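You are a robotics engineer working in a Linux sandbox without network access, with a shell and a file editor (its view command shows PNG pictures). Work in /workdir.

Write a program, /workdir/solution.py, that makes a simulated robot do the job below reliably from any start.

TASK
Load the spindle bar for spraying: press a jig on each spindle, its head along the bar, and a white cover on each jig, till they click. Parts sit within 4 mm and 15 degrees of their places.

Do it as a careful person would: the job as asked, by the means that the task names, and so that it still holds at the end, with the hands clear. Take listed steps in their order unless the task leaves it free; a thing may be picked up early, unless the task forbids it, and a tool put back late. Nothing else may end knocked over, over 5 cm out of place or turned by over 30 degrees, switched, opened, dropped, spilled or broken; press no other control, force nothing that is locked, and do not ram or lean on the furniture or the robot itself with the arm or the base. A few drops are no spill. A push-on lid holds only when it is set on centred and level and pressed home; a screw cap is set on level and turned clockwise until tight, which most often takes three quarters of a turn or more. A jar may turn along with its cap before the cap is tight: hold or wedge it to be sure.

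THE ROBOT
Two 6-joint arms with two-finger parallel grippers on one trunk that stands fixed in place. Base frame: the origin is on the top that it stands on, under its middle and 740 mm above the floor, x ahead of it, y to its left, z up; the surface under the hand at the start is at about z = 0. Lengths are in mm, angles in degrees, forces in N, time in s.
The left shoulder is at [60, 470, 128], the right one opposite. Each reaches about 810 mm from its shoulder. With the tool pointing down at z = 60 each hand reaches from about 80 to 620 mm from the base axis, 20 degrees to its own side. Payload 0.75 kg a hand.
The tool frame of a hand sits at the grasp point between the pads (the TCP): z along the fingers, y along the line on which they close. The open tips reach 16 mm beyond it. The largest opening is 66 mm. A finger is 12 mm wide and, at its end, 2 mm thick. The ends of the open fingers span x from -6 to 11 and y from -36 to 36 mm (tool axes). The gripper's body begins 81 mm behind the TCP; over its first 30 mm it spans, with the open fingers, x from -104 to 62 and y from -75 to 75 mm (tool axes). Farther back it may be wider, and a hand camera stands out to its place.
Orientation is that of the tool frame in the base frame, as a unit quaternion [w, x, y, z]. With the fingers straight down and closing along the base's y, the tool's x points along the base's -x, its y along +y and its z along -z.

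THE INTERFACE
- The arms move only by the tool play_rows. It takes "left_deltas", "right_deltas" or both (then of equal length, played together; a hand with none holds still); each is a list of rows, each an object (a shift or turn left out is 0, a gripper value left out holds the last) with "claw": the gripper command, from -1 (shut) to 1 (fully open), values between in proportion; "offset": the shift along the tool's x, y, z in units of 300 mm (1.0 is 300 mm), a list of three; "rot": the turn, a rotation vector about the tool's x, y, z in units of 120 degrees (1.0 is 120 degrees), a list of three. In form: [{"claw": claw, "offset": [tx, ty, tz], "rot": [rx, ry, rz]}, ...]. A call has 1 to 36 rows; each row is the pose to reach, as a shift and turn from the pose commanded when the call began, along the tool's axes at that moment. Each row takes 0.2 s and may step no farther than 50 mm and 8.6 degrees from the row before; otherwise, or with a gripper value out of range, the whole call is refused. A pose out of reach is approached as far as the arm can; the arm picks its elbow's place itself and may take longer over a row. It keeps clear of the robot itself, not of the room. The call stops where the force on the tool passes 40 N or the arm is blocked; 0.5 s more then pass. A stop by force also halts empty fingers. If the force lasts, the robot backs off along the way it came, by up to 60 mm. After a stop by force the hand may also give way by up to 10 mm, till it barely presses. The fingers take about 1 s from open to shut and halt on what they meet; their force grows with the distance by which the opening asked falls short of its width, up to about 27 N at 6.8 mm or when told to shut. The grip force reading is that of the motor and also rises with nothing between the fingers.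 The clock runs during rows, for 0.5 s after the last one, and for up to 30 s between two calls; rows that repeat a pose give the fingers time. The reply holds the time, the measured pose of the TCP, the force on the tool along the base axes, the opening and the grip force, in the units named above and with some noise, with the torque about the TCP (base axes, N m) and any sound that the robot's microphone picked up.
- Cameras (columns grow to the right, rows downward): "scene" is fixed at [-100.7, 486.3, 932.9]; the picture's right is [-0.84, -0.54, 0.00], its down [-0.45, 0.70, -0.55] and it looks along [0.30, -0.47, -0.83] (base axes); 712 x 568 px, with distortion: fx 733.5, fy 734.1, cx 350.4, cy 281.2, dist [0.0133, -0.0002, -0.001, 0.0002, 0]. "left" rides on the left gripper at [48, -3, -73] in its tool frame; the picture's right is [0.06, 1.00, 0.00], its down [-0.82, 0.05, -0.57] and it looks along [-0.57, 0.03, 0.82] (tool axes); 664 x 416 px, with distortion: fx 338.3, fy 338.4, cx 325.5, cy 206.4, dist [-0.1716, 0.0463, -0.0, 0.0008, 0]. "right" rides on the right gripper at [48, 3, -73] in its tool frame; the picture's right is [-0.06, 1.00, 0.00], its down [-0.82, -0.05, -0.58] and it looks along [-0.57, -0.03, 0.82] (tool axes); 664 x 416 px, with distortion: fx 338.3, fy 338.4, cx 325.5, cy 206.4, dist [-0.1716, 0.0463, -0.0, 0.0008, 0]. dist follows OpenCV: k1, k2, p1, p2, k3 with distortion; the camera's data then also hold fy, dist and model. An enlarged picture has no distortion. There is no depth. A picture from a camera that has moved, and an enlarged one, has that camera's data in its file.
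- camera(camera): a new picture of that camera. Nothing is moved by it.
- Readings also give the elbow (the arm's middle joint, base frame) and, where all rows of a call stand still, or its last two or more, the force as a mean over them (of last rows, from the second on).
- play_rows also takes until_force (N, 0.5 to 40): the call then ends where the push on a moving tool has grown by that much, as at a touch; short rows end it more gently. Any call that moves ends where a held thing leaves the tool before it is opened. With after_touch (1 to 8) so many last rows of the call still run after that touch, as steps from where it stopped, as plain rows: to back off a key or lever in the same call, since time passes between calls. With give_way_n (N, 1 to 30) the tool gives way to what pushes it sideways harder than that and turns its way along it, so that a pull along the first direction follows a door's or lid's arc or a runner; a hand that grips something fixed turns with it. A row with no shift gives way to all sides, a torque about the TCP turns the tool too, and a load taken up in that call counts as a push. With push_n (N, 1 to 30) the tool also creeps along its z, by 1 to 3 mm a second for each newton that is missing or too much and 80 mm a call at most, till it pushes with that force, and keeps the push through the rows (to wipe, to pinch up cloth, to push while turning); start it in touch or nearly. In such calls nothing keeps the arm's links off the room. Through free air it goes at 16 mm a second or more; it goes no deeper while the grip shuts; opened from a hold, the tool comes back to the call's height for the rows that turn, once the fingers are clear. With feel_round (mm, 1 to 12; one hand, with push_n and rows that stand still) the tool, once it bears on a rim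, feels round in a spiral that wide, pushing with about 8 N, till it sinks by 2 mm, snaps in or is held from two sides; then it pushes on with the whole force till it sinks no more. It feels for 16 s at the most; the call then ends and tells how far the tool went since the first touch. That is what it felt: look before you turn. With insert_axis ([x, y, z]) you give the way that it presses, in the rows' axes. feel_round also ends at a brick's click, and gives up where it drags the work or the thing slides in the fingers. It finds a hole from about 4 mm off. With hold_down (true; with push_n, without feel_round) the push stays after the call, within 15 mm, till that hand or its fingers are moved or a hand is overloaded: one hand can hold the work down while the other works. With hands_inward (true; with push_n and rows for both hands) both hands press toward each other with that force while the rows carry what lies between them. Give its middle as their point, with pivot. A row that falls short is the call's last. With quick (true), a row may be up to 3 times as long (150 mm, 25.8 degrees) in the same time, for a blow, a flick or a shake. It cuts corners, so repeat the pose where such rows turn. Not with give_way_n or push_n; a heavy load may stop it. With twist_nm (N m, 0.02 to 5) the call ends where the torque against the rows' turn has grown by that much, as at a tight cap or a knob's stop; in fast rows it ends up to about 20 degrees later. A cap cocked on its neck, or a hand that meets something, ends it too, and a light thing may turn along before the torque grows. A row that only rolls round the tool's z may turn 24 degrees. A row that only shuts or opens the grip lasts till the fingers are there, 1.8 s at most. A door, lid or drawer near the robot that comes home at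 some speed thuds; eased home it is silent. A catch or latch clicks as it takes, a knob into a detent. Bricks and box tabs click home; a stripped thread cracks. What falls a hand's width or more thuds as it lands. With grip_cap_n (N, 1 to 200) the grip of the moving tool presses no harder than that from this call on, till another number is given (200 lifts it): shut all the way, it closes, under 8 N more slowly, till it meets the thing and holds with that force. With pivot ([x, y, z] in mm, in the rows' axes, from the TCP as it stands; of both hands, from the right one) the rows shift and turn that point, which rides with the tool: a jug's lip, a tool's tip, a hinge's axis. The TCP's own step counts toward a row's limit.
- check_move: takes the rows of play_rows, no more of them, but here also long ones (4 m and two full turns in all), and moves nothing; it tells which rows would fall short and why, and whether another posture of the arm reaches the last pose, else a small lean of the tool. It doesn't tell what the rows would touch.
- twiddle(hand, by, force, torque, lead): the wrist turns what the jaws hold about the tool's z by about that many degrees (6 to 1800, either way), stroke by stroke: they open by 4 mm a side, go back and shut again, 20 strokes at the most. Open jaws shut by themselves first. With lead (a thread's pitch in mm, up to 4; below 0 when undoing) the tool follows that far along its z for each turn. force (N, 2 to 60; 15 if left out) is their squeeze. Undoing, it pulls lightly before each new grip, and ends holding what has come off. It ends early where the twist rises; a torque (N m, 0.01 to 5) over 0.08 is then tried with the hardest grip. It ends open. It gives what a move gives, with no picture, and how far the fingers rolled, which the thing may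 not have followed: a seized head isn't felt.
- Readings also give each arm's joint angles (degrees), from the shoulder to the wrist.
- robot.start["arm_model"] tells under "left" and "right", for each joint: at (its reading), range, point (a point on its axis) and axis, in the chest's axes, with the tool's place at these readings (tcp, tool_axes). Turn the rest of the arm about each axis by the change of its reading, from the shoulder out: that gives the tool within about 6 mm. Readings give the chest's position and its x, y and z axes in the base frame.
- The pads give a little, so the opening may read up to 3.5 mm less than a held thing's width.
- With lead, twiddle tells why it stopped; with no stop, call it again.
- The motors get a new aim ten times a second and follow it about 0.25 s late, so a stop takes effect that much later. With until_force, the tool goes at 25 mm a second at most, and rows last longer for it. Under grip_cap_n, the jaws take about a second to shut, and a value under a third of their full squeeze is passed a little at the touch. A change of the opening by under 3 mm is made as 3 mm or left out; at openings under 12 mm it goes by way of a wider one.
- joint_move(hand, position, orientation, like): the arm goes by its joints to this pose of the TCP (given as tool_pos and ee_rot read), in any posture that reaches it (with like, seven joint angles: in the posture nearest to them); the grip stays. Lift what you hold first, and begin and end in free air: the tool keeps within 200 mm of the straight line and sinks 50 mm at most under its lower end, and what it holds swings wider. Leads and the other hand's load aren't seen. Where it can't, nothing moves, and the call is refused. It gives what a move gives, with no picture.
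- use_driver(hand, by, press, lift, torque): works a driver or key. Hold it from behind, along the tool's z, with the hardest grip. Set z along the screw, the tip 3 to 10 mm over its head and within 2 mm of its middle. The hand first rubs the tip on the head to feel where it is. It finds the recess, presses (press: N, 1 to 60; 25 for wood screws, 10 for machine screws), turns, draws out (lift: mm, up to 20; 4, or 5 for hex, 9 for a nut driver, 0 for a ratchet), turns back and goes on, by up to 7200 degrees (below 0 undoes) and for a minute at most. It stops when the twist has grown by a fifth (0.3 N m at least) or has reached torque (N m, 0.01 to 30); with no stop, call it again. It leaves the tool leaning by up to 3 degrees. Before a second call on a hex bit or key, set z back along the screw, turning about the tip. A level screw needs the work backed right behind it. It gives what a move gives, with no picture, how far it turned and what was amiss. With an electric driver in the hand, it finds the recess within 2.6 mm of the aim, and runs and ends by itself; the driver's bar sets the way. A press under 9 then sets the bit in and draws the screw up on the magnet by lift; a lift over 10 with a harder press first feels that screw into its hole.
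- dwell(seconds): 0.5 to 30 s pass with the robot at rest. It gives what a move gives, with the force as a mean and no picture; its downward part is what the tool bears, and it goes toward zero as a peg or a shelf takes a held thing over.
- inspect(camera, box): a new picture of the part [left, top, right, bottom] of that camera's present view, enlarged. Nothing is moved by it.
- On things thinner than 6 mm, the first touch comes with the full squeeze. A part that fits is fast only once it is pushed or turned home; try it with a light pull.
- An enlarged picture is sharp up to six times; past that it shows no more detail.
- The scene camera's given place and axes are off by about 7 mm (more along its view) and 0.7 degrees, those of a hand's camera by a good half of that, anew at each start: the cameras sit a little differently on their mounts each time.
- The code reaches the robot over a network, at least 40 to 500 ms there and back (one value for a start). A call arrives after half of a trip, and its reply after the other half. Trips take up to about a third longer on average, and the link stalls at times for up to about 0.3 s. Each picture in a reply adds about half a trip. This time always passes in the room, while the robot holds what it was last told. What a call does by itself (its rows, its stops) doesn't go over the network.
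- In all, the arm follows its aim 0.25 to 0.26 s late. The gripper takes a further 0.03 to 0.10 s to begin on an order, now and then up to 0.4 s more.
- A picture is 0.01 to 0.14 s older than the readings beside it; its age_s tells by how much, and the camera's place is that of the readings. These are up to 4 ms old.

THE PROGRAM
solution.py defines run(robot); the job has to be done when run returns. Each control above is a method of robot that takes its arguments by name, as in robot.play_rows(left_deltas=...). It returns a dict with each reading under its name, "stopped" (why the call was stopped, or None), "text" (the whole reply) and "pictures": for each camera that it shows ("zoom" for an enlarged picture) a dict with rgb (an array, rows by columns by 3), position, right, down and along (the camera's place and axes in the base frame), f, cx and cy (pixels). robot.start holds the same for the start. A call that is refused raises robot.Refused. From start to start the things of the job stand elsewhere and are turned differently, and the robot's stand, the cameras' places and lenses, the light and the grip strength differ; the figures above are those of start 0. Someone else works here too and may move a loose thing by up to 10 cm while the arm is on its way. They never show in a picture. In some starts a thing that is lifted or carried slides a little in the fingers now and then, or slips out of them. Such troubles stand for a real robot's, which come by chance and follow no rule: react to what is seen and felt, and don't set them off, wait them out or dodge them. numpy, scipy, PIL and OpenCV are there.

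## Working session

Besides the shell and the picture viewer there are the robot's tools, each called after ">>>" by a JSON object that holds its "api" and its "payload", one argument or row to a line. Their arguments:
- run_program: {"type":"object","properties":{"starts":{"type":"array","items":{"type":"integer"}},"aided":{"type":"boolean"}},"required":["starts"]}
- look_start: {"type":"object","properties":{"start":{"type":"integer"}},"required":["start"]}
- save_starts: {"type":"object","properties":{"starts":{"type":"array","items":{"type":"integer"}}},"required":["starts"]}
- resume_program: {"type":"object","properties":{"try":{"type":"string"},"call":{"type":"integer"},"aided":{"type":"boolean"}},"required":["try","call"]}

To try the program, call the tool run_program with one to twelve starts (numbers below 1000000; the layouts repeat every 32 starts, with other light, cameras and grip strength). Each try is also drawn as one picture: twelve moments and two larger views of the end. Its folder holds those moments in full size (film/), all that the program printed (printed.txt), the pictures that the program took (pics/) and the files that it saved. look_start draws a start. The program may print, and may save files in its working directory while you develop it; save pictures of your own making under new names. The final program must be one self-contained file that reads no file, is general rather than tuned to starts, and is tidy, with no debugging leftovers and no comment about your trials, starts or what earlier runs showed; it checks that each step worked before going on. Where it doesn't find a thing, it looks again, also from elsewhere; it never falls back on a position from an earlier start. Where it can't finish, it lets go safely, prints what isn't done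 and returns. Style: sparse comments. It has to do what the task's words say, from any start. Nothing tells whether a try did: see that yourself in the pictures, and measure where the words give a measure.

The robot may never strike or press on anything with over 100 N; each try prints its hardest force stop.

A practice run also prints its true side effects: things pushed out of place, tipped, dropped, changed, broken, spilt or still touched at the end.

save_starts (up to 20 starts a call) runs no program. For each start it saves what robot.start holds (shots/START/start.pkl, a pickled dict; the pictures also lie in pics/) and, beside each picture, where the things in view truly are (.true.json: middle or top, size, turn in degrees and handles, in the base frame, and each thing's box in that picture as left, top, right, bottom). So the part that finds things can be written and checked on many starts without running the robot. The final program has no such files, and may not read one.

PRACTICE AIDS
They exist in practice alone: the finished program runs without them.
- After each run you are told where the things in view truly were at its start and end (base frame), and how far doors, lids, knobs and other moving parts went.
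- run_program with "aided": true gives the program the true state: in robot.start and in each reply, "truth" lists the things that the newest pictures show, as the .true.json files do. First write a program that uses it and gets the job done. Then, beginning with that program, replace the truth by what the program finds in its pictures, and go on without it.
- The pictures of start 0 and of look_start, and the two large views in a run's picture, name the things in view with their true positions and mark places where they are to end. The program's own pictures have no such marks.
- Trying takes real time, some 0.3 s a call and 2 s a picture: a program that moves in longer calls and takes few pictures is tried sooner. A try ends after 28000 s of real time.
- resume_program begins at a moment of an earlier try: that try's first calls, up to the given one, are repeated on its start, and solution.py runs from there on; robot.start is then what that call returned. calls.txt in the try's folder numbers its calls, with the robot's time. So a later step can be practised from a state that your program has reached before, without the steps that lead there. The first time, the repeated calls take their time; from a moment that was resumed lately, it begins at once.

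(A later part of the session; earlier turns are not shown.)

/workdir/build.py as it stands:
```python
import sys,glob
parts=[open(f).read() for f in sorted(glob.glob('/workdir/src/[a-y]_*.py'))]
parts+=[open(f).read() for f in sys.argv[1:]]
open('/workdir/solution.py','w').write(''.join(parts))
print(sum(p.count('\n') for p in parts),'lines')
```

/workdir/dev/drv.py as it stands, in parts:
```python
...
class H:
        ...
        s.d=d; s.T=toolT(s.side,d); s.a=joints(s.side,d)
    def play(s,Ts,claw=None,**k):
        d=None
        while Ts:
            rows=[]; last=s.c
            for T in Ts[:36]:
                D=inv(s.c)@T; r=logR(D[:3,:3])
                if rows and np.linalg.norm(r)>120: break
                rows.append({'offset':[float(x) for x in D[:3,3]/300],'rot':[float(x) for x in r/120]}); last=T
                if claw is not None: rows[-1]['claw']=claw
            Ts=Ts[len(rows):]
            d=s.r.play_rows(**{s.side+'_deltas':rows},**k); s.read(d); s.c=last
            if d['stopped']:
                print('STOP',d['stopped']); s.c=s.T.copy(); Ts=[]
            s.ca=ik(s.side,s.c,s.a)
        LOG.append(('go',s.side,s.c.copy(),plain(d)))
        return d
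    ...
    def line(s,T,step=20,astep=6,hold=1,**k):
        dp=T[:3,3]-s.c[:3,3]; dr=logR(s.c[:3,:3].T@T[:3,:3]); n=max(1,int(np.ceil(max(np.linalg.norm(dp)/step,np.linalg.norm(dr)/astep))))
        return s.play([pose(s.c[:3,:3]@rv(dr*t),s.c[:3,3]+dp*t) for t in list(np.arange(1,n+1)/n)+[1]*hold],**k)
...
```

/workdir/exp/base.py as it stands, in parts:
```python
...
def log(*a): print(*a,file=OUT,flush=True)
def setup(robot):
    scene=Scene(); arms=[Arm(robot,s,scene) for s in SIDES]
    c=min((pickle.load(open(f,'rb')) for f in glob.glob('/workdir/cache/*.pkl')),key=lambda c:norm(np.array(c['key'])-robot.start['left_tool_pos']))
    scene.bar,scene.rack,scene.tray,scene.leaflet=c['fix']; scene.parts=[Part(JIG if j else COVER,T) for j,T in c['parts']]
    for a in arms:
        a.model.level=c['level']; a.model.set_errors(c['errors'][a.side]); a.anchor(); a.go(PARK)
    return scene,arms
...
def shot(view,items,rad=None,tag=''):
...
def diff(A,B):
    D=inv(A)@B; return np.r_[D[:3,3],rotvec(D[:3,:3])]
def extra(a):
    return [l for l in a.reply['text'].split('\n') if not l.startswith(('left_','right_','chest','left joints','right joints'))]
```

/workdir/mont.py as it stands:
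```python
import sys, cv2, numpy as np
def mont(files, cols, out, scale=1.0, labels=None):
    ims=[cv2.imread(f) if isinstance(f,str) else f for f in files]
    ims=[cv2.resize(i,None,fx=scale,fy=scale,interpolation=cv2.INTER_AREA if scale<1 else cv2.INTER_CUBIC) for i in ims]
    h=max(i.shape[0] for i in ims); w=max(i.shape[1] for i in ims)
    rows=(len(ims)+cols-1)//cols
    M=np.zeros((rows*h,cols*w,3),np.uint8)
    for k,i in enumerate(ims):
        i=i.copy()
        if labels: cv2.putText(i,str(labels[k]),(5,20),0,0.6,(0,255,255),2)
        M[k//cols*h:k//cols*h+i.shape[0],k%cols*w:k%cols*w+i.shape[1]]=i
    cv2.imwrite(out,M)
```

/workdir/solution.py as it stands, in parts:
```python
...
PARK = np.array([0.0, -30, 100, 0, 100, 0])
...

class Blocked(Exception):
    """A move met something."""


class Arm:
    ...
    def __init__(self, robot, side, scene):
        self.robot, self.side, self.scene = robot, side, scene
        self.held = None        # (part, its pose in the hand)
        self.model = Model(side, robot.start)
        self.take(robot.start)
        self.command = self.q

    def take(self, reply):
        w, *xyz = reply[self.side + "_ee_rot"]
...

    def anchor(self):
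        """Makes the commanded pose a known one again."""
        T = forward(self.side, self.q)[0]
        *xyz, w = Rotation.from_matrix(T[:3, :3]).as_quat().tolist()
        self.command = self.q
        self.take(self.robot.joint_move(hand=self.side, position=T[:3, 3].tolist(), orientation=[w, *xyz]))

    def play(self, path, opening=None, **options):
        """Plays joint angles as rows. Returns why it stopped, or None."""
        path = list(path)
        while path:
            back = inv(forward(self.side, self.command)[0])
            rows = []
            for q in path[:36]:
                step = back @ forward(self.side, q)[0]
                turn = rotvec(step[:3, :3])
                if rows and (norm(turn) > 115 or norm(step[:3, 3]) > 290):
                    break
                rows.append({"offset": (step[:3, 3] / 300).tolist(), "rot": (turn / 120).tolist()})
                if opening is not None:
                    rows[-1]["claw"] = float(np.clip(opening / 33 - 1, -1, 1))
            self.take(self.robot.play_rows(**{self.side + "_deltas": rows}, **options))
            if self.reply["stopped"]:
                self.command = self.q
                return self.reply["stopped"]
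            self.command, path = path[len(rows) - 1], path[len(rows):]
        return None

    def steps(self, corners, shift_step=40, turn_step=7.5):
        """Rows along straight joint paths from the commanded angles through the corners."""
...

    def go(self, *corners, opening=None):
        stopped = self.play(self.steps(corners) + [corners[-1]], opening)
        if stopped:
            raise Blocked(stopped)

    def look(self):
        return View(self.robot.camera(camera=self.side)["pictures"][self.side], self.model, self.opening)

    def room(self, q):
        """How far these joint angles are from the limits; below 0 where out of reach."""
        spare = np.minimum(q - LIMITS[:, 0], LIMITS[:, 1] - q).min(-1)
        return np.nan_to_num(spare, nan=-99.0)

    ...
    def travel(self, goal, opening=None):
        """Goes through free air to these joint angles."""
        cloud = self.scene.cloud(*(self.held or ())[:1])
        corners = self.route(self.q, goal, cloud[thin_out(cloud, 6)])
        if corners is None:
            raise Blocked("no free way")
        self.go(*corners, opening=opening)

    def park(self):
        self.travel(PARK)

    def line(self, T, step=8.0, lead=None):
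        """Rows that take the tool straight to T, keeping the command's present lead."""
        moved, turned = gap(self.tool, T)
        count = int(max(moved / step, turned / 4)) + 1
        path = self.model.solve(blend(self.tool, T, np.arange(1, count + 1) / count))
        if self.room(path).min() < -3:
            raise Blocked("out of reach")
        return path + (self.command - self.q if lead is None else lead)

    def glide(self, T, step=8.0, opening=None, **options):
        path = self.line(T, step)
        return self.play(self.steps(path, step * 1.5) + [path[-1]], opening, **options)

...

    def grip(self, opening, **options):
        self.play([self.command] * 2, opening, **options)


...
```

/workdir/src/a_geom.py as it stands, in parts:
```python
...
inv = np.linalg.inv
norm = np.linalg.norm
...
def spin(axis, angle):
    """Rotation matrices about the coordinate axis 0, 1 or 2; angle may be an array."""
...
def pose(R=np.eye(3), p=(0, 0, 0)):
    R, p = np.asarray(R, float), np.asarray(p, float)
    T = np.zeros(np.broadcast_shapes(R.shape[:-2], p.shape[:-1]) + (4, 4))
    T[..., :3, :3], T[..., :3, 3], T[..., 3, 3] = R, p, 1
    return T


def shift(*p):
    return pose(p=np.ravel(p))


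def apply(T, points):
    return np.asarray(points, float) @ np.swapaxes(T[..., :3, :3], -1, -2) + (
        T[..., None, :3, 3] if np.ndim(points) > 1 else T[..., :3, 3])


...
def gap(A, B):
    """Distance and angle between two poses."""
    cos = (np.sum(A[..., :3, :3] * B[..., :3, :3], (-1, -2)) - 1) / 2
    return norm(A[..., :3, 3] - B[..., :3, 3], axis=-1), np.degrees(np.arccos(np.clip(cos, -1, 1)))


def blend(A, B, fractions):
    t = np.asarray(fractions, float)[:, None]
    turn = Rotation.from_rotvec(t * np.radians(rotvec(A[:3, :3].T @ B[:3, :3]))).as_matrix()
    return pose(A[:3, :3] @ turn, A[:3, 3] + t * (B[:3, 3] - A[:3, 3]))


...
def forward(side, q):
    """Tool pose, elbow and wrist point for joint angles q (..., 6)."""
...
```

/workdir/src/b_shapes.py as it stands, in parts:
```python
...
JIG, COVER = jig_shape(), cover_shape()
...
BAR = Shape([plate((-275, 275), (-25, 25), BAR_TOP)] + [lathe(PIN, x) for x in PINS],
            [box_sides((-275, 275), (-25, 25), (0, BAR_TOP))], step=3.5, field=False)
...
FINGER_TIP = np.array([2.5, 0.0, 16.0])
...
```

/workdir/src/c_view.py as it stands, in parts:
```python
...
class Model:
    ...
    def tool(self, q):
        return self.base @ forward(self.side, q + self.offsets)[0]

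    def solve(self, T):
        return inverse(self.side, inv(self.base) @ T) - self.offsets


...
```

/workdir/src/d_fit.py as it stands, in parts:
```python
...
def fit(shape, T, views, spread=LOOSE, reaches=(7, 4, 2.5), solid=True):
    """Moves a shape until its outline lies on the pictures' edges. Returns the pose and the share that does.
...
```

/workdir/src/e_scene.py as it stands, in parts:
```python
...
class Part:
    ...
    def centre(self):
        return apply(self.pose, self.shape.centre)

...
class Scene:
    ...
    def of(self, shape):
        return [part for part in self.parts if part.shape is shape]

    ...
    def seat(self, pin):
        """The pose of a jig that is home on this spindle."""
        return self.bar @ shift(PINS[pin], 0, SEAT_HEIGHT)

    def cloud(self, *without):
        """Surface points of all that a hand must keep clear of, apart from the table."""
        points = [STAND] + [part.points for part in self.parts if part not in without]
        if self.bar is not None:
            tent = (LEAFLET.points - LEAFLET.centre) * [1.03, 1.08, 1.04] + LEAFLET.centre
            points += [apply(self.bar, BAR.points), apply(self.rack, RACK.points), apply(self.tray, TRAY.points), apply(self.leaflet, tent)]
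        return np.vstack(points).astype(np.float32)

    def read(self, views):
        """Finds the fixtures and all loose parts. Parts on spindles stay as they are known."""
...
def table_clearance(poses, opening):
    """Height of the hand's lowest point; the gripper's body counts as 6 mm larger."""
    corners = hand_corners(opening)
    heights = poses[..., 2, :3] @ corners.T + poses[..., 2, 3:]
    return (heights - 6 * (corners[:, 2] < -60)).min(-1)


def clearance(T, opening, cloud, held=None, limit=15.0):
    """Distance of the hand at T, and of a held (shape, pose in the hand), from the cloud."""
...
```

>>> {"api": "run_program", "payload": {
  "starts": [0]
}}

```text
start 0: the program ran to its end; ended at 186 s after 159 calls; force stops 0; side effects: none; picture: runs/011_start0/film.png
truly, at the start (base frame, mm): clean jig middle [356.0, 349.0, 8.0], turned -166.0 degrees; clean jig middle [158.0, 91.0, 8.0], turned 85.0 degrees; clean jig middle [346.0, -5.0, 8.0], turned -139.0 degrees; clean jig middle [191.0, 247.0, 8.0], turned -73.0 degrees; clean jig middle [265.0, 39.0, 12.0], turned -38.0 degrees; clean jig middle [346.0, 251.0, 8.0], turned 162.0 degrees; bare cover middle [109.0, -10.0, 12.0], turned -165.0 degrees; bare cover middle [375.0, 125.0, 12.0], turned 85.0 degrees; bare cover middle [185.0, -16.0, 12.0], turned -99.0 degrees; bare cover middle [396.0, -305.0, 12.0], turned 118.0 degrees; bare cover middle [182.0, -264.0, 12.0], turned 116.0 degrees; bare cover middle [243.0, -161.0, 20.0], turned -90.0 degrees; supply blister tray middle [285.0, -120.0, 8.0], turned -90.0 degrees; leaflet middle [587.0, 70.0, 133.0], turned -87.0 degrees
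truly, at the end (base frame, mm): clean jig middle [356.0, 349.0, 8.0], turned -166.0 degrees; clean jig middle [158.0, 91.0, 8.0], turned 85.0 degrees; clean jig middle [346.0, -5.0, 8.0], turned -139.0 degrees; clean jig middle [191.0, 247.0, 8.0], turned -73.0 degrees; clean jig middle [265.0, 39.0, 12.0], turned -38.0 degrees; clean jig middle [346.0, 251.0, 8.0], turned 162.0 degrees; bare cover middle [109.0, -10.0, 12.0], turned -165.0 degrees; bare cover middle [375.0, 125.0, 12.0], turned 85.0 degrees; bare cover middle [185.0, -16.0, 12.0], turned -99.0 degrees; bare cover middle [396.0, -305.0, 12.0], turned 118.0 degrees; bare cover middle [182.0, -264.0, 12.0], turned 116.0 degrees; bare cover middle [243.0, -161.0, 20.0], turned -90.0 degrees; leaflet middle [587.0, 70.0, 133.0], turned -87.0 degrees; supply blister tray middle [285.0, -120.0, 8.0], turned -90.0 degrees
```

```bash
cd /workdir && cat > t.py <<'EOF'
exec(open('dev/load.py').read())
D=pickle.load(open(sorted(glob.glob('runs/*/d.pkl'))[-1],'rb')); n=len(D)//3; ims=[]
for p in range(3):
    E=D[p*n:(p+1)*n]; C=np.array([e[1] for e in E]); Q=np.array([e[2] for e in E])
    for j in range(6):
        im=np.full((260,620,3),255,np.uint8); sg=-1 if j==1 else 1
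        for y in range(-2,4): cv2.line(im,(0,160-y*45),(620,160-y*45),(220,220,220))
        for A,col in ((C,(200,0,0)),(Q,(0,0,255)),(C-Q,(0,150,0))):
            P=np.int32(np.c_[10+np.arange(n)*12,160-45*sg*A[:,j]]); cv2.polylines(im,[P],False,col,1,cv2.LINE_AA)
            for x in P: cv2.circle(im,tuple(int(a) for a in x),2,col,-1)
        ims.append(im)
mont([ims[p*6+j] for j in range(6) for p in range(3)],3,'v/a.png')
EOF
python t.py
```

```text
(no output)
```

View /workdir/v/a.png

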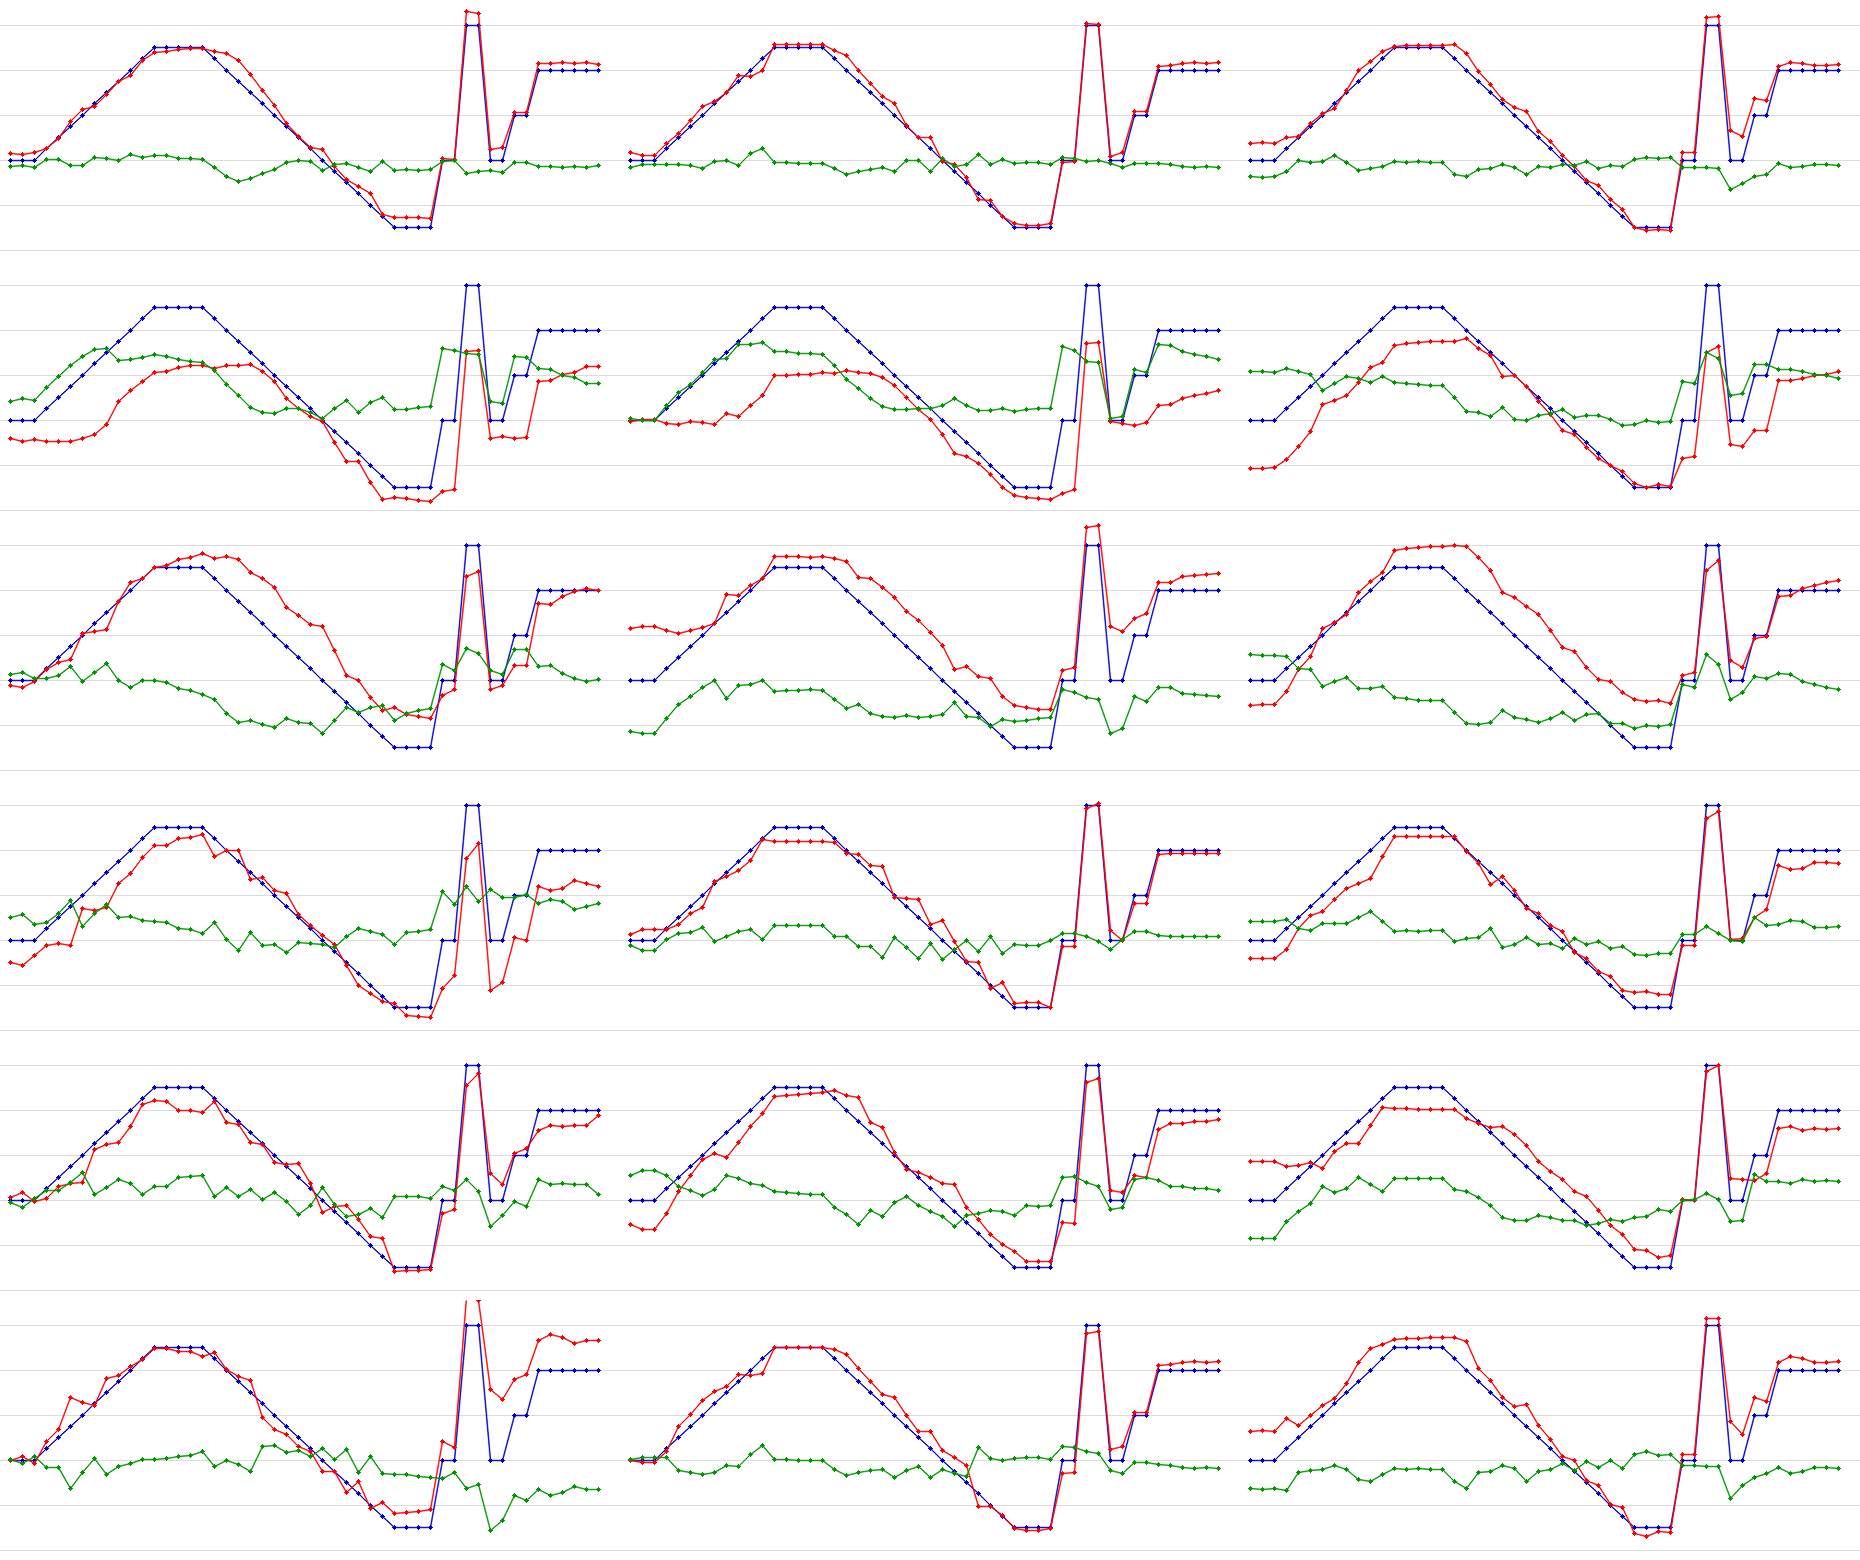

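```bash
cd /workdir && cat > exp/e3.py <<'EOF'
SAG=np.array([0,-.8,-.35,0,.15,0]); HY=np.array([.1,.6,.45,.25,.25,.1])
class Servo:
    def __init__(s,arm,hy,gain,dead): s.a=arm; s.sag=SAG.copy(); s.hy=HY*hy; s.gain=gain; s.dead=dead
    def step(s,T,n=1):
        a=s.a; goal=a.model.solve(T); d=goal-a.q; act=np.abs(d)>s.dead; lead=s.sag+s.hy*np.sign(d)
        c=np.where(act,goal+lead,a.command)
        a.play([np.where(act,a.q+d*t+lead,a.command) for t in np.arange(1,n+1)/n])
        s.sag+=s.gain*act*(goal-a.q)
        return a.tool[:3,3]-T[:3,3]
def run(robot):
    scene,(L,R)=setup(robot); D=[]
    rng=np.random.default_rng(1)
    Ts=[pose(spin(1,-55)@np.diag([-1.,1,-1])@spin(2,180),[420,y,130]) for y in (275,185,95)]+[pose(np.diag([-1.,1,-1])@spin(2,r),p) for r,p in ((90,[400,200,170]),(20,[200,100,80]))]
    for name,hy,gain,dead,n in (('plain',0,.6,0,1),('hy',1,.4,.08,1),('hy slow',1,.4,.08,3),('hy.6',.6,.5,.12,1)):
        S=Servo(L,hy,gain,dead); E=[]
        for T in Ts:
            L.travel(L.model.solve(shift(0,0,30)@T)); e=[S.step(shift(0,0,15)@T,3)]
            for z in (9,5,2,2,2,-1,-4,-7): e.append(S.step(shift(0,0,z)@T,n))
            e=np.array(e); E.append(norm(e[:,:2],axis=1)); log(name,norm(e[:,:2],axis=1),e[:,2],S.sag)
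        log('MEAN',np.mean(E,0))
EOF
python build.py exp/base.py exp/e3.py
```

```text
1011 lines
```

>>> {"api": "run_program", "payload": {
  "starts": [0]
}}

```text
start 0: the program ran to its end; ended at 259 s after 209 calls; force stops 0; side effects: none; picture: runs/012_start0/film.png
truly, at the start (base frame, mm): clean jig middle [356.0, 349.0, 8.0], turned -166.0 degrees; clean jig middle [158.0, 91.0, 8.0], turned 85.0 degrees; clean jig middle [346.0, -5.0, 8.0], turned -139.0 degrees; clean jig middle [191.0, 247.0, 8.0], turned -73.0 degrees; clean jig middle [265.0, 39.0, 12.0], turned -38.0 degrees; clean jig middle [346.0, 251.0, 8.0], turned 162.0 degrees; bare cover middle [109.0, -10.0, 12.0], turned -165.0 degrees; bare cover middle [375.0, 125.0, 12.0], turned 85.0 degrees; bare cover middle [185.0, -16.0, 12.0], turned -99.0 degrees; bare cover middle [396.0, -305.0, 12.0], turned 118.0 degrees; bare cover middle [182.0, -264.0, 12.0], turned 116.0 degrees; bare cover middle [243.0, -161.0, 20.0], turned -90.0 degrees; supply blister tray middle [285.0, -120.0, 8.0], turned -90.0 degrees; leaflet middle [587.0, 70.0, 133.0], turned -87.0 degrees
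truly, at the end (base frame, mm): clean jig middle [356.0, 349.0, 8.0], turned -166.0 degrees; clean jig middle [155.0, 142.0, 8.0], turned 92.0 degrees; clean jig middle [346.0, -5.0, 8.0], turned -139.0 degrees; clean jig middle [191.0, 247.0, 8.0], turned -73.0 degrees; clean jig middle [346.0, 251.0, 8.0], turned 162.0 degrees; bare cover middle [109.0, -10.0, 12.0], turned -165.0 degrees; bare cover middle [375.0, 125.0, 12.0], turned 85.0 degrees; bare cover middle [185.0, -16.0, 12.0], turned -99.0 degrees; bare cover middle [396.0, -305.0, 12.0], turned 118.0 degrees; bare cover middle [182.0, -264.0, 12.0], turned 116.0 degrees; bare cover middle [243.0, -161.0, 20.0], turned -90.0 degrees; supply blister tray middle [285.0, -120.0, 8.0], turned -90.0 degrees; leaflet middle [587.0, 70.0, 133.0], turned -87.0 degrees
```

```bash
cd /workdir && cat $(ls -d runs/* | tail -1)/log.txt
```

```text
plain [1.7 1.1 0.7 0.9 1.7 1.6 1.1 2.  2.5] [ 4.7  4.   1.5 -0.5 -2.1 -2.6 -0.5  1.9  3.8] [ 0.1 -0.1 -0.   0.4 -0.2 -0.2]
plain [1.7 0.9 1.  0.9 0.4 0.8 1.3 1.3 1.2] [-1.7 -0.1  0.2  0.2 -1.4 -2.   0.  -0.5  3.1] [-0.  -0.3  0.1  0.6 -0.  -0.4]
plain [1.4 0.8 0.8 0.9 1.3 1.1 1.6 0.5 1.3] [-1.3  0.6  0.1  0.9  0.  -0.3 -1.   0.8 -3.6] [-0.1 -0.4 -0.3  0.4  0.1 -0.2]
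plain [1.6 0.5 0.8 0.3 0.1 0.2 0.6 0.7 0.7] [-8.7 -3.9 -0.  -0.9 -1.  -0.9  1.4  2.   2.3] [ 0.1 -1.6  0.3  0.  -0.5  0. ]
plain [3.2 1.1 1.3 0.6 1.5 1.6 1.4 2.3 1.8] [-1.1  1.9  1.9  3.8  2.5 -0.2 -0.   1.6  1.7] [ 0.2 -0.2 -0.2 -0.3 -0.1  0.2]
MEAN [1.9 0.9 0.9 0.7 1.  1.1 1.2 1.4 1.5]
hy [0.8 1.8 0.3 0.6 0.8 0.4 1.4 1.4 0.2] [ 1.2  0.6 -0.8  1.1 -0.4 -2.3 -0.2 -1.1 -0.8] [-0.  -0.7 -0.4 -0.1  0.   0. ]
hy [1.  0.8 0.6 0.7 2.2 0.3 0.3 1.  0.5] [-1.6 -1.4 -0.7 -1.1  0.2 -0.9  0.5  0.2  0. ] [-0.  -0.8 -0.4  0.2  0.1 -0.2]
hy [0.3 0.6 0.9 0.1 0.8 0.5 0.9 0.4 1.6] [-2.3 -0.6 -0.1  0.8 -0.2  0.4 -1.   0.4 -0.7] [ 0.1 -0.9 -0.5  0.   0.2  0.1]
hy [1.6 1.4 0.8 0.2 1.1 1.7 2.1 1.2 1.9] [-0.4  0.9 -0.5 -0.7 -0.3  0.5 -0.8  0.4  0.5] [ 0.1 -1.2 -0.1 -0.1 -0.2  0.1]
hy [0.9 1.  1.  0.4 0.4 0.5 0.8 0.6 0.6] [-0.7  0.7  0.1  1.   0.6  0.1  0.1  0.2  0.2] [-0.1 -1.  -0.2 -0.1 -0.1  0.1]
MEAN [0.9 1.1 0.7 0.4 1.1 0.7 1.1 0.9 1. ]
hy slow [1.3 0.3 0.7 0.6 0.4 0.7 0.8 1.1 0.7] [-0.1 -0.6 -0.7 -0.6  2.1 -0.5  1.5  0.6 -0.3] [ 0.  -0.8 -0.3  0.1  0.1 -0.1]
hy slow [0.4 0.3 0.6 0.5 0.6 1.  0.6 0.2 0.2] [ 0.1 -1.3 -0.9 -1.7  0.9 -0.2  0.3 -0.6 -0.5] [ 0.  -0.9 -0.3 -0.2  0.1  0.1]
hy slow [2.3 0.3 1.6 0.8 1.  0.6 1.8 1.5 0.5] [-3.3 -1.  -0.8 -0.5 -2.3  0.1  0.6  0.8  0.4] [-0.  -0.9 -0.4  0.3  0.2 -0.3]
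hy slow [0.6 0.5 0.1 0.4 0.2 0.7 0.5 0.5 0.7] [-2.  -2.1  1.1  2.   1.2 -0.8 -0.4 -1.9  0.3] [-0.  -1.1 -0.3  0.3 -0.   0.3]
hy slow [0.8 1.5 0.7 1.  1.3 0.9 0.8 1.9 0.8] [ 0.9  1.1 -0.4 -1.2 -0.4  0.3  0.7 -1.3  1.9] [ 0.  -1.  -0.1  0.2 -0.   0.1]
MEAN [1.1 0.6 0.7 0.7 0.7 0.8 0.9 1.  0.6]
hy.6 [1.6 1.1 0.7 0.1 0.9 0.3 0.8 1.  1.4] [ 1.6  1.6  1.3 -0.2 -0.8 -1.9  1.4  0.4 -0.4] [-0.1 -0.6 -0.1  0.2 -0.1 -0.3]
hy.6 [2.5 0.4 0.9 1.1 1.1 1.  1.3 0.8 0.7] [-0.5  0.2 -0.9 -0.5 -0.7 -1.5  1.6 -0.5 -0.9] [ 0.1 -0.7 -0.1  0.4 -0.  -0.2]
hy.6 [1.6 1.4 0.3 1.  1.  1.  0.8 1.  0.2] [-0.5 -1.3 -0.4 -0.2 -0.5 -0.7  0.2  0.4  0.9] [-0.  -0.6 -0.2  0.2 -0.1 -0.3]
hy.6 [1.1 1.5 1.1 0.6 0.6 0.3 0.9 0.1 0.6] [-6.5 -2.4 -1.8 -0.7 -0.8 -0.1 -0.   2.5  3.2] [-0.  -1.1  0.  -0.1 -0.1 -0. ]
hy.6 [0.5 0.7 0.7 0.5 0.4 0.1 1.  1.4 1.3] [-1.8  0.1  1.   2.5  1.3 -0.4 -0.4  0.7  0. ] [-0.2 -0.9  0.   0.2 -0.1 -0.3]
MEAN [1.5 1.  0.7 0.7 0.8 0.5 1.  0.9 0.9]
```

```bash
cd /workdir && python - <<'EOF'
s=open('/workdir/src/f_arm.py').read()
s=s.replace('''

class Blocked''','''# The command must lead a joint by its sag, and by its friction in the way that it turns.
SAG, FRICTION = np.array([0, -0.85, -0.33, 0, 0.05, 0]), np.array([0.1, 0.6, 0.45, 0.25, 0.25, 0.1])


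class Blocked''')
s=s.replace('''        self.command = self.q

    def take''','''        self.command, self.anchored = self.q, False
        self.sag = SAG.copy()

    def take''')
a=s.index("    def anchor"); b=s.index("    def play")
s=s[:a]+'''    def anchor(self):
        """Makes the commanded pose a known one again."""
        self.command, self.anchored = self.q + self.sag, True
        T = forward(self.side, self.command)[0]
        *xyz, w = Rotation.from_matrix(T[:3, :3]).as_quat().tolist()
        self.take(self.robot.joint_move(hand=self.side, position=T[:3, 3].tolist(), orientation=[w, *xyz]))

'''+s[b:]
s=s.replace('''            if self.reply["stopped"]:
                self.command = self.q
                return''','''            if self.reply["stopped"] or "push_n" in options:
                self.command, self.anchored = self.q, False
                return''')
a=s.index("    def go(self"); b=s.index("    def look")
s=s[:a]+'''    def go(self, *corners, opening=None):
        if not self.anchored:
            self.anchor()
        way = corners[-1] - ([self.q] + list(corners))[-2]
        last = corners[-1] + self.sag + FRICTION * np.clip(way, -1, 1)
        stopped = self.play(self.steps([*corners[:-1], last]) + [last], opening)
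        if stopped:
            raise Blocked(stopped)

'''+s[b:]
a=s.index("    def line(self"); b=s.index("    def grip")
s=s[:a]+'''    def glide(self, T, step=8.0, learn=True, **options):
        """Takes the tool straight to T. Returns why it stopped, or None."""
        moved, turned = gap(self.tool, T)
        count = max(2, int(max(moved / step, turned / 4)) + 1)
        path = self.model.solve(blend(self.tool, T, np.arange(1, count + 1) / count))
        if self.room(path).min() < -4:
            raise Blocked("out of reach")
        rows, reached = [self.command], self.q
        for q in path:
            turning = np.abs(q - reached) > 0.08
            rows.append(np.where(turning, q + self.sag + FRICTION * np.sign(q - reached), rows[-1]))
            reached = np.where(turning, q, reached)
        stopped = self.play(self.steps(rows[1:]), **options)
        if learn and not stopped:
            self.sag += 0.4 * np.clip(path[-1] - self.q, -1, 1) * (rows[-1] != rows[0])
        return stopped

    def settle(self, T, tolerance=1.0, tries=4, point=FINGER_TIP):
        """Corrects the command until this point of the tool rests where T has it."""
        for _ in range(tries):
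            if norm(apply(self.tool, point) - apply(T, point)) < tolerance:
                break
            stopped = self.glide(T)
            if stopped:
                raise Blocked(stopped)

'''+s[b:]
open('/workdir/src/f_arm.py','w').write(s)
s=open('exp/base.py').read()
s=s.replace("a.anchor(); a.go(PARK)","a.go(PARK)")
s+='''
def stemgrasp(part,lean,h,depth=5):
    R=spin(2,0 if part.pose[2,1]>0 else 180)@spin(0,lean); a=-R[:,1]
    for sg in (1,-1):
        M=np.c_[np.cross(sg*R[:,0],a),sg*R[:,0],a]
        if M[2,0]<0: return pose(M,np.array([0,0,h])-M@(FINGER_TIP-[0,0,(depth-6*abs(R[2,1]))/R[2,2]]))
def pick(arm,scene,part,G,width,**k):
    sh=part.shape; T=part.pose@G; log('pick q',arm.model.solve(T),'clear',clearance(T,width+14,scene.cloud(part)),table_clearance(T,width+14))
    pre=T@shift(0,0,-40); arm.travel(arm.model.solve(pre),66)
    v=arm.look(); P,sc=fit(sh,part.pose,[v],(1,1,1,1.5,1.5,1.5)); log('pre',diff(part.pose,P),sc); shot(v,[(sh,P)],tag='pre')
    if sc<.5: return False
    part.pose=P; T=P@G; arm.grip(width+14)
    for back in (12,0):
        s=arm.glide(T@shift(0,0,-back),until_force=15); log('glide',s,diff(T@shift(0,0,-back),arm.tool),arm.force); arm.settle(T@shift(0,0,-back))
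    log(' settled',diff(T,arm.tool),arm.force)
    arm.grip(0,**k); log('closed',arm.opening,arm.reply[arm.side+'_finger_force'],diff(T,arm.tool),arm.force,extra(arm))
    H=inv(arm.tool)@P
    arm.glide(shift(0,0,50)@arm.tool); v=arm.look(); P,sc=fit(sh,v.tool@H,[v],(4,4,4,3,3,3)); log('inhand',diff(v.tool@H,P),sc,arm.opening); shot(v,[(sh,P)],60,'inhand')
    arm.held=(part,inv(v.tool)@P); return True
'''
open('exp/base.py','w').write(s)
EOF
cat > exp/e1.py <<'EOF'
def run(robot):
    scene,(L,R)=setup(robot); near=lambda sh,p: min(scene.of(sh),key=lambda a:norm(a.centre[:2]-p))
    for part,pin,lean,mode in ((near(JIG,[191,247]),5,35,0),(near(JIG,[346,251]),4,42,1),(near(JIG,[346,-5]),3,30,2)):
        arm=L
        if not pick(arm,scene,part,stemgrasp(part,lean,26),12): continue
        H=arm.held[1]
        goal=max((scene.seat(pin)@t for t in JIG.twins),key=lambda S:(S@inv(H))[0,2]); T=goal@inv(H)
        log('insert q',arm.model.solve(T))
        def st(tag): log(tag,diff(goal,arm.tool@H),'F',arm.force,'lead',arm.command-arm.q,arm.opening,extra(arm))
        def pic(tag):
            v=arm.look(); P,sc=fit(JIG,v.tool@H,[v],(4,4,4,3,3,3)); log('inhand',diff(v.tool@H,P),'vs goal',diff(goal,P),sc); shot(v,[(JIG,P),(BAR,scene.bar)],50,tag)
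        arm.travel(arm.model.solve(shift(0,0,60)@T)); arm.glide(shift(0,0,43)@T); st('43'); pic('above')
        arm.glide(shift(0,0,38)@T); arm.settle(shift(0,0,38)@T); st('38')
        for z in (34,30,20,10,4):
            s=arm.glide(shift(0,0,z)@T,learn=z>32); st(f'z{z}')
        pic('down')
        if mode==0:
            for z in (0,-4,-8,-12,-16,-20):
                s=arm.glide(shift(0,0,z)@T,learn=False); st(f'z{z}')
                if s or 'click' in arm.reply['text']: break
        else:
            for f in (8,14,20,28):
                arm.play([arm.command]*12,push_n=f,insert_axis=(-arm.tool[2,:3]).tolist()); st(f'push{f}')
                if 'click' in arm.reply['text']: break
        log(arm.reply.keys()); pic('pressed')
        arm.grip(30); st('open'); arm.held=None; part.pose=goal
        arm.glide(arm.tool@shift(0,0,-60),learn=False); log('retreat',arm.command-arm.q); arm.grip(66); v=arm.look(); P,sc=fit(JIG,goal,[v]); log('after',diff(goal,P),sc); shot(v,[(JIG,P),(BAR,scene.bar)],tag='after')
    L.park()
EOF
python build.py exp/base.py exp/e1.py
```

```text
1047 lines
```

>>> {"api": "run_program", "payload": {
  "starts": [0]
}}

```text
start 0: the program crashed; ended at 69 s after 46 calls; force stops 2, the hardest at 48 N; side effects: ld jig is still touched; picture: runs/013_start0/film.png
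truly, at the start (base frame, mm): clean jig middle [356.0, 349.0, 8.0], turned -166.0 degrees; clean jig middle [158.0, 91.0, 8.0], turned 85.0 degrees; clean jig middle [346.0, -5.0, 8.0], turned -139.0 degrees; clean jig middle [191.0, 247.0, 8.0], turned -73.0 degrees; clean jig middle [265.0, 39.0, 12.0], turned -38.0 degrees; clean jig middle [346.0, 251.0, 8.0], turned 162.0 degrees; bare cover middle [109.0, -10.0, 12.0], turned -165.0 degrees; bare cover middle [375.0, 125.0, 12.0], turned 85.0 degrees; bare cover middle [185.0, -16.0, 12.0], turned -99.0 degrees; bare cover middle [396.0, -305.0, 12.0], turned 118.0 degrees; bare cover middle [182.0, -264.0, 12.0], turned 116.0 degrees; bare cover middle [243.0, -161.0, 20.0], turned -90.0 degrees; supply blister tray middle [285.0, -120.0, 8.0], turned -90.0 degrees; leaflet middle [587.0, 70.0, 133.0], turned -87.0 degrees
truly, at the end (base frame, mm): clean jig middle [356.0, 349.0, 8.0], turned -166.0 degrees; clean jig middle [158.0, 91.0, 8.0], turned 85.0 degrees; clean jig middle [346.0, -5.0, 8.0], turned -139.0 degrees; clean jig middle [435.0, 275.0, 86.0], turned 90.0 degrees; clean jig middle [265.0, 39.0, 12.0], turned -38.0 degrees; clean jig middle [346.0, 251.0, 8.0], turned 162.0 degrees; bare cover middle [109.0, -10.0, 12.0], turned -165.0 degrees; bare cover middle [375.0, 125.0, 12.0], turned 85.0 degrees; bare cover middle [185.0, -16.0, 12.0], turned -99.0 degrees; bare cover middle [396.0, -305.0, 12.0], turned 118.0 degrees; bare cover middle [182.0, -264.0, 12.0], turned 116.0 degrees; bare cover middle [243.0, -161.0, 20.0], turned -90.0 degrees; leaflet middle [587.0, 70.0, 133.0], turned -87.0 degrees; supply blister tray middle [285.0, -120.0, 8.0], turned -90.0 degrees
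Traceback (most recent call last):
  File "solution.py", line 1024, in run
    if not pick(arm,scene,part,stemgrasp(part,lean,26),12): continue
           ~~~~^^^^^^^^^^^^^^^^^^^^^^^^^^^^^^^^^^^^^^^^^^^
  File "solution.py", line 1009, in pick
    pre=T@shift(0,0,-40); arm.travel(arm.model.solve(pre),66)
                          ~~~~~~~~~~^^^^^^^^^^^^^^^^^^^^^^^^^
  File "solution.py", line 909, in travel
    self.go(*corners, opening=opening)
    ~~~~~~~^^^^^^^^^^^^^^^^^^^^^^^^^^^
  File "solution.py", line 863, in go
    raise Blocked(stopped)
<run_path>.Blocked: stopped in row 3 (left hand): the force on the tool passed its limit at 48 N (the readings are from after the stop); the commanded pose is now the measured one
```

```bash
cd /workdir && d=$(ls -d runs/* | tail -1); cat $d/log.txt; cp $d/shots0.jpg v/a.jpg
```

```text
pick q [-79.5   1.8 140.5  40.2  50.9  50.7] clear 15.0 2.2028864836227235
pre [ 0.6 -0.8 -0.5 -0.1 -0.1 -0. ] 0.8446716658384763
glide None [ 0.8 -0.4  0.2 -0.2  0.   0.3] [-0.2 -1.   2.3]
glide None [ 0.4 -1.1 -0.8 -0.1  0.1 -0.1] [ 0.  -0.8  1.9]
 settled [-0.5 -0.5  0.3  0.1  0.   0.1] [-0.4 -0.6  0.5]
closed 10.8 27.0 [-0.5 -0.6  0.6  0.  -0.1  0.1] [-0.3 -0.1  2.5] ['clock: 24.7']
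inhand [-0.3  0.8 -0.1  1.   1.   0.3] 0.8215537472739545 10.8
insert q [ -43.9    6.8  135.6  100.5   36.6 -134.5]
43 [ 1.7  0.4 40.4  0.3 -0.2 -0. ] F [-0.7 -0.2  1.4] lead [-0.1 -0.2 -0.1  0.1  0.  -0.1] 10.8 ['clock: 34.8']
inhand [ 0.2  0.2  0.1  0.5 -0.4  0.6] vs goal [ 2.1  0.5 39.9  1.  -0.6  0.5] 0.8689381053058118
38 [ 0.1 -0.9 39.   0.2  0.2  0.2] F [-2.9  2.   0.1] lead [-0.2 -0.  -0.7  0.1  0.7 -0.3] 10.8 ['clock: 40.5']
z34 [ 0.1 -0.1 34.7  0.2 -0.1  0.4] F [ 0.3 -0.3  2.7] lead [-0.1 -0.1  0.4  1.3  0.3 -1. ] 10.8 ['clock: 41.6']
z30 [-0.1  0.1 29.7  0.1 -0.4  0. ] F [ 0.9 -0.6  1. ] lead [ 0.2 -0.2  0.3  1.1 -0.3 -1. ] 10.8 ['clock: 42.6']
z20 [-0.  -0.3 19.4  0.1 -0.   0.1] F [ 1.  -0.6  1.8] lead [-0.  -0.2  0.3  0.8 -0.  -0.5] 10.8 ['clock: 43.7']
z10 [ 0.6 -0.6  9.   0.1 -0.2 -0.1] F [ 0.7 -0.7  2.1] lead [-0.2 -0.2  0.2  0.4  0.7 -0.6] 10.8 ['clock: 45.0']
z4 [-0.  -0.4  4.8 -0.2 -0.2 -0.4] F [ 2.6 -0.4  2.6] lead [-0.3  0.1  0.  -0.1  0.6 -0.3] 10.8 ['clock: 46.1']
inhand [ 0.3  0.5  0.   0.6 -0.6  0.7] vs goal [ 0.   0.4  4.1  0.5 -0.8  0.3] 0.8543406699660421
z0 [-0.6 -1.7  3.4 -0.9  0.3 -0.1] F [-0.2  0.7  9.1] lead [-0.2  0.1 -0.1 -0.5  0.   0.7] 10.8 ['clock: 47.5']
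z-4 [-0.8 -1.8  3.2 -1.   0.8  0.5] F [-2.1  3.1 12.4] lead [-0.   0.7 -0.1 -0.5 -0.7  0. ] 10.8 ['clock: 48.6']
z-8 [-0.7 -2.6  2.6 -1.5  0.7  0.3] F [-10.7   5.6  19. ] lead [ 0.1  1.2  0.2  0.6 -0.7 -0.4] 10.8 ['clock: 49.7']
z-12 [-0.6 -2.3  2.1 -2.   0.7  0. ] F [-13.9   8.   23.5] lead [ 0.2  1.8 -0.2  0.2 -0.9 -0.4] 10.8 ['clock: 50.8', 'heard: snap']
z-16 [-0.6 -2.9  1.7 -2.5  1.1  0.4] F [ 0.8 -0.6  1.5] lead [0. 0. 0. 0. 0. 0.] 10.8 ['clock: 52.3', 'stops so far: 1, the hardest at 41 N', 'stopped in row 3 (left hand): the force on the tool passed its limit at 41 N (the readings are from after the stop); the commanded pose is now the measured one']
dict_keys(['stopped', 'text', 'clock', 'left_tool_pos', 'left_ee_rot', 'left_force', 'left_moment', 'left_opening', 'left_finger_force', 'left_joint angles', 'left_elbow', 'right_tool_pos', 'right_ee_rot', 'right_force', 'right_moment', 'right_opening', 'right_finger_force', 'right_joint angles', 'right_elbow', "left joints allow a turn about the tool's z of", 'chest position', 'chest axes', 'stops so far', 'stopped in row 3 (left hand)', 'pictures'])
inhand [ 0.8  1.4  0.5  2.4 -1.4  1.3] vs goal [-0.  -1.2  1.9 -0.  -0.3  1.7] 0.8641299386035315
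open [ 0.2 -2.6  1.  -2.4  0.9  0.6] F [-1.1  1.1 -0.1] lead [-0.  -0.1 -0.   0.2 -0.1 -0.2] 29.7 ['clock: 54.0', 'stops so far: 1, the hardest at 41 N']
retreat [-0.5 -0.6  0.4 -0.4  0.6 -0.1]
after [ 0.1 -2.2  2.1 -0.3 -0.1  0.2] 0.7932002979729142
pick q [-18.3  16.4 122.5 -52.8  54.  -57. ] clear -11.025764465332031 2.522196963119569
```

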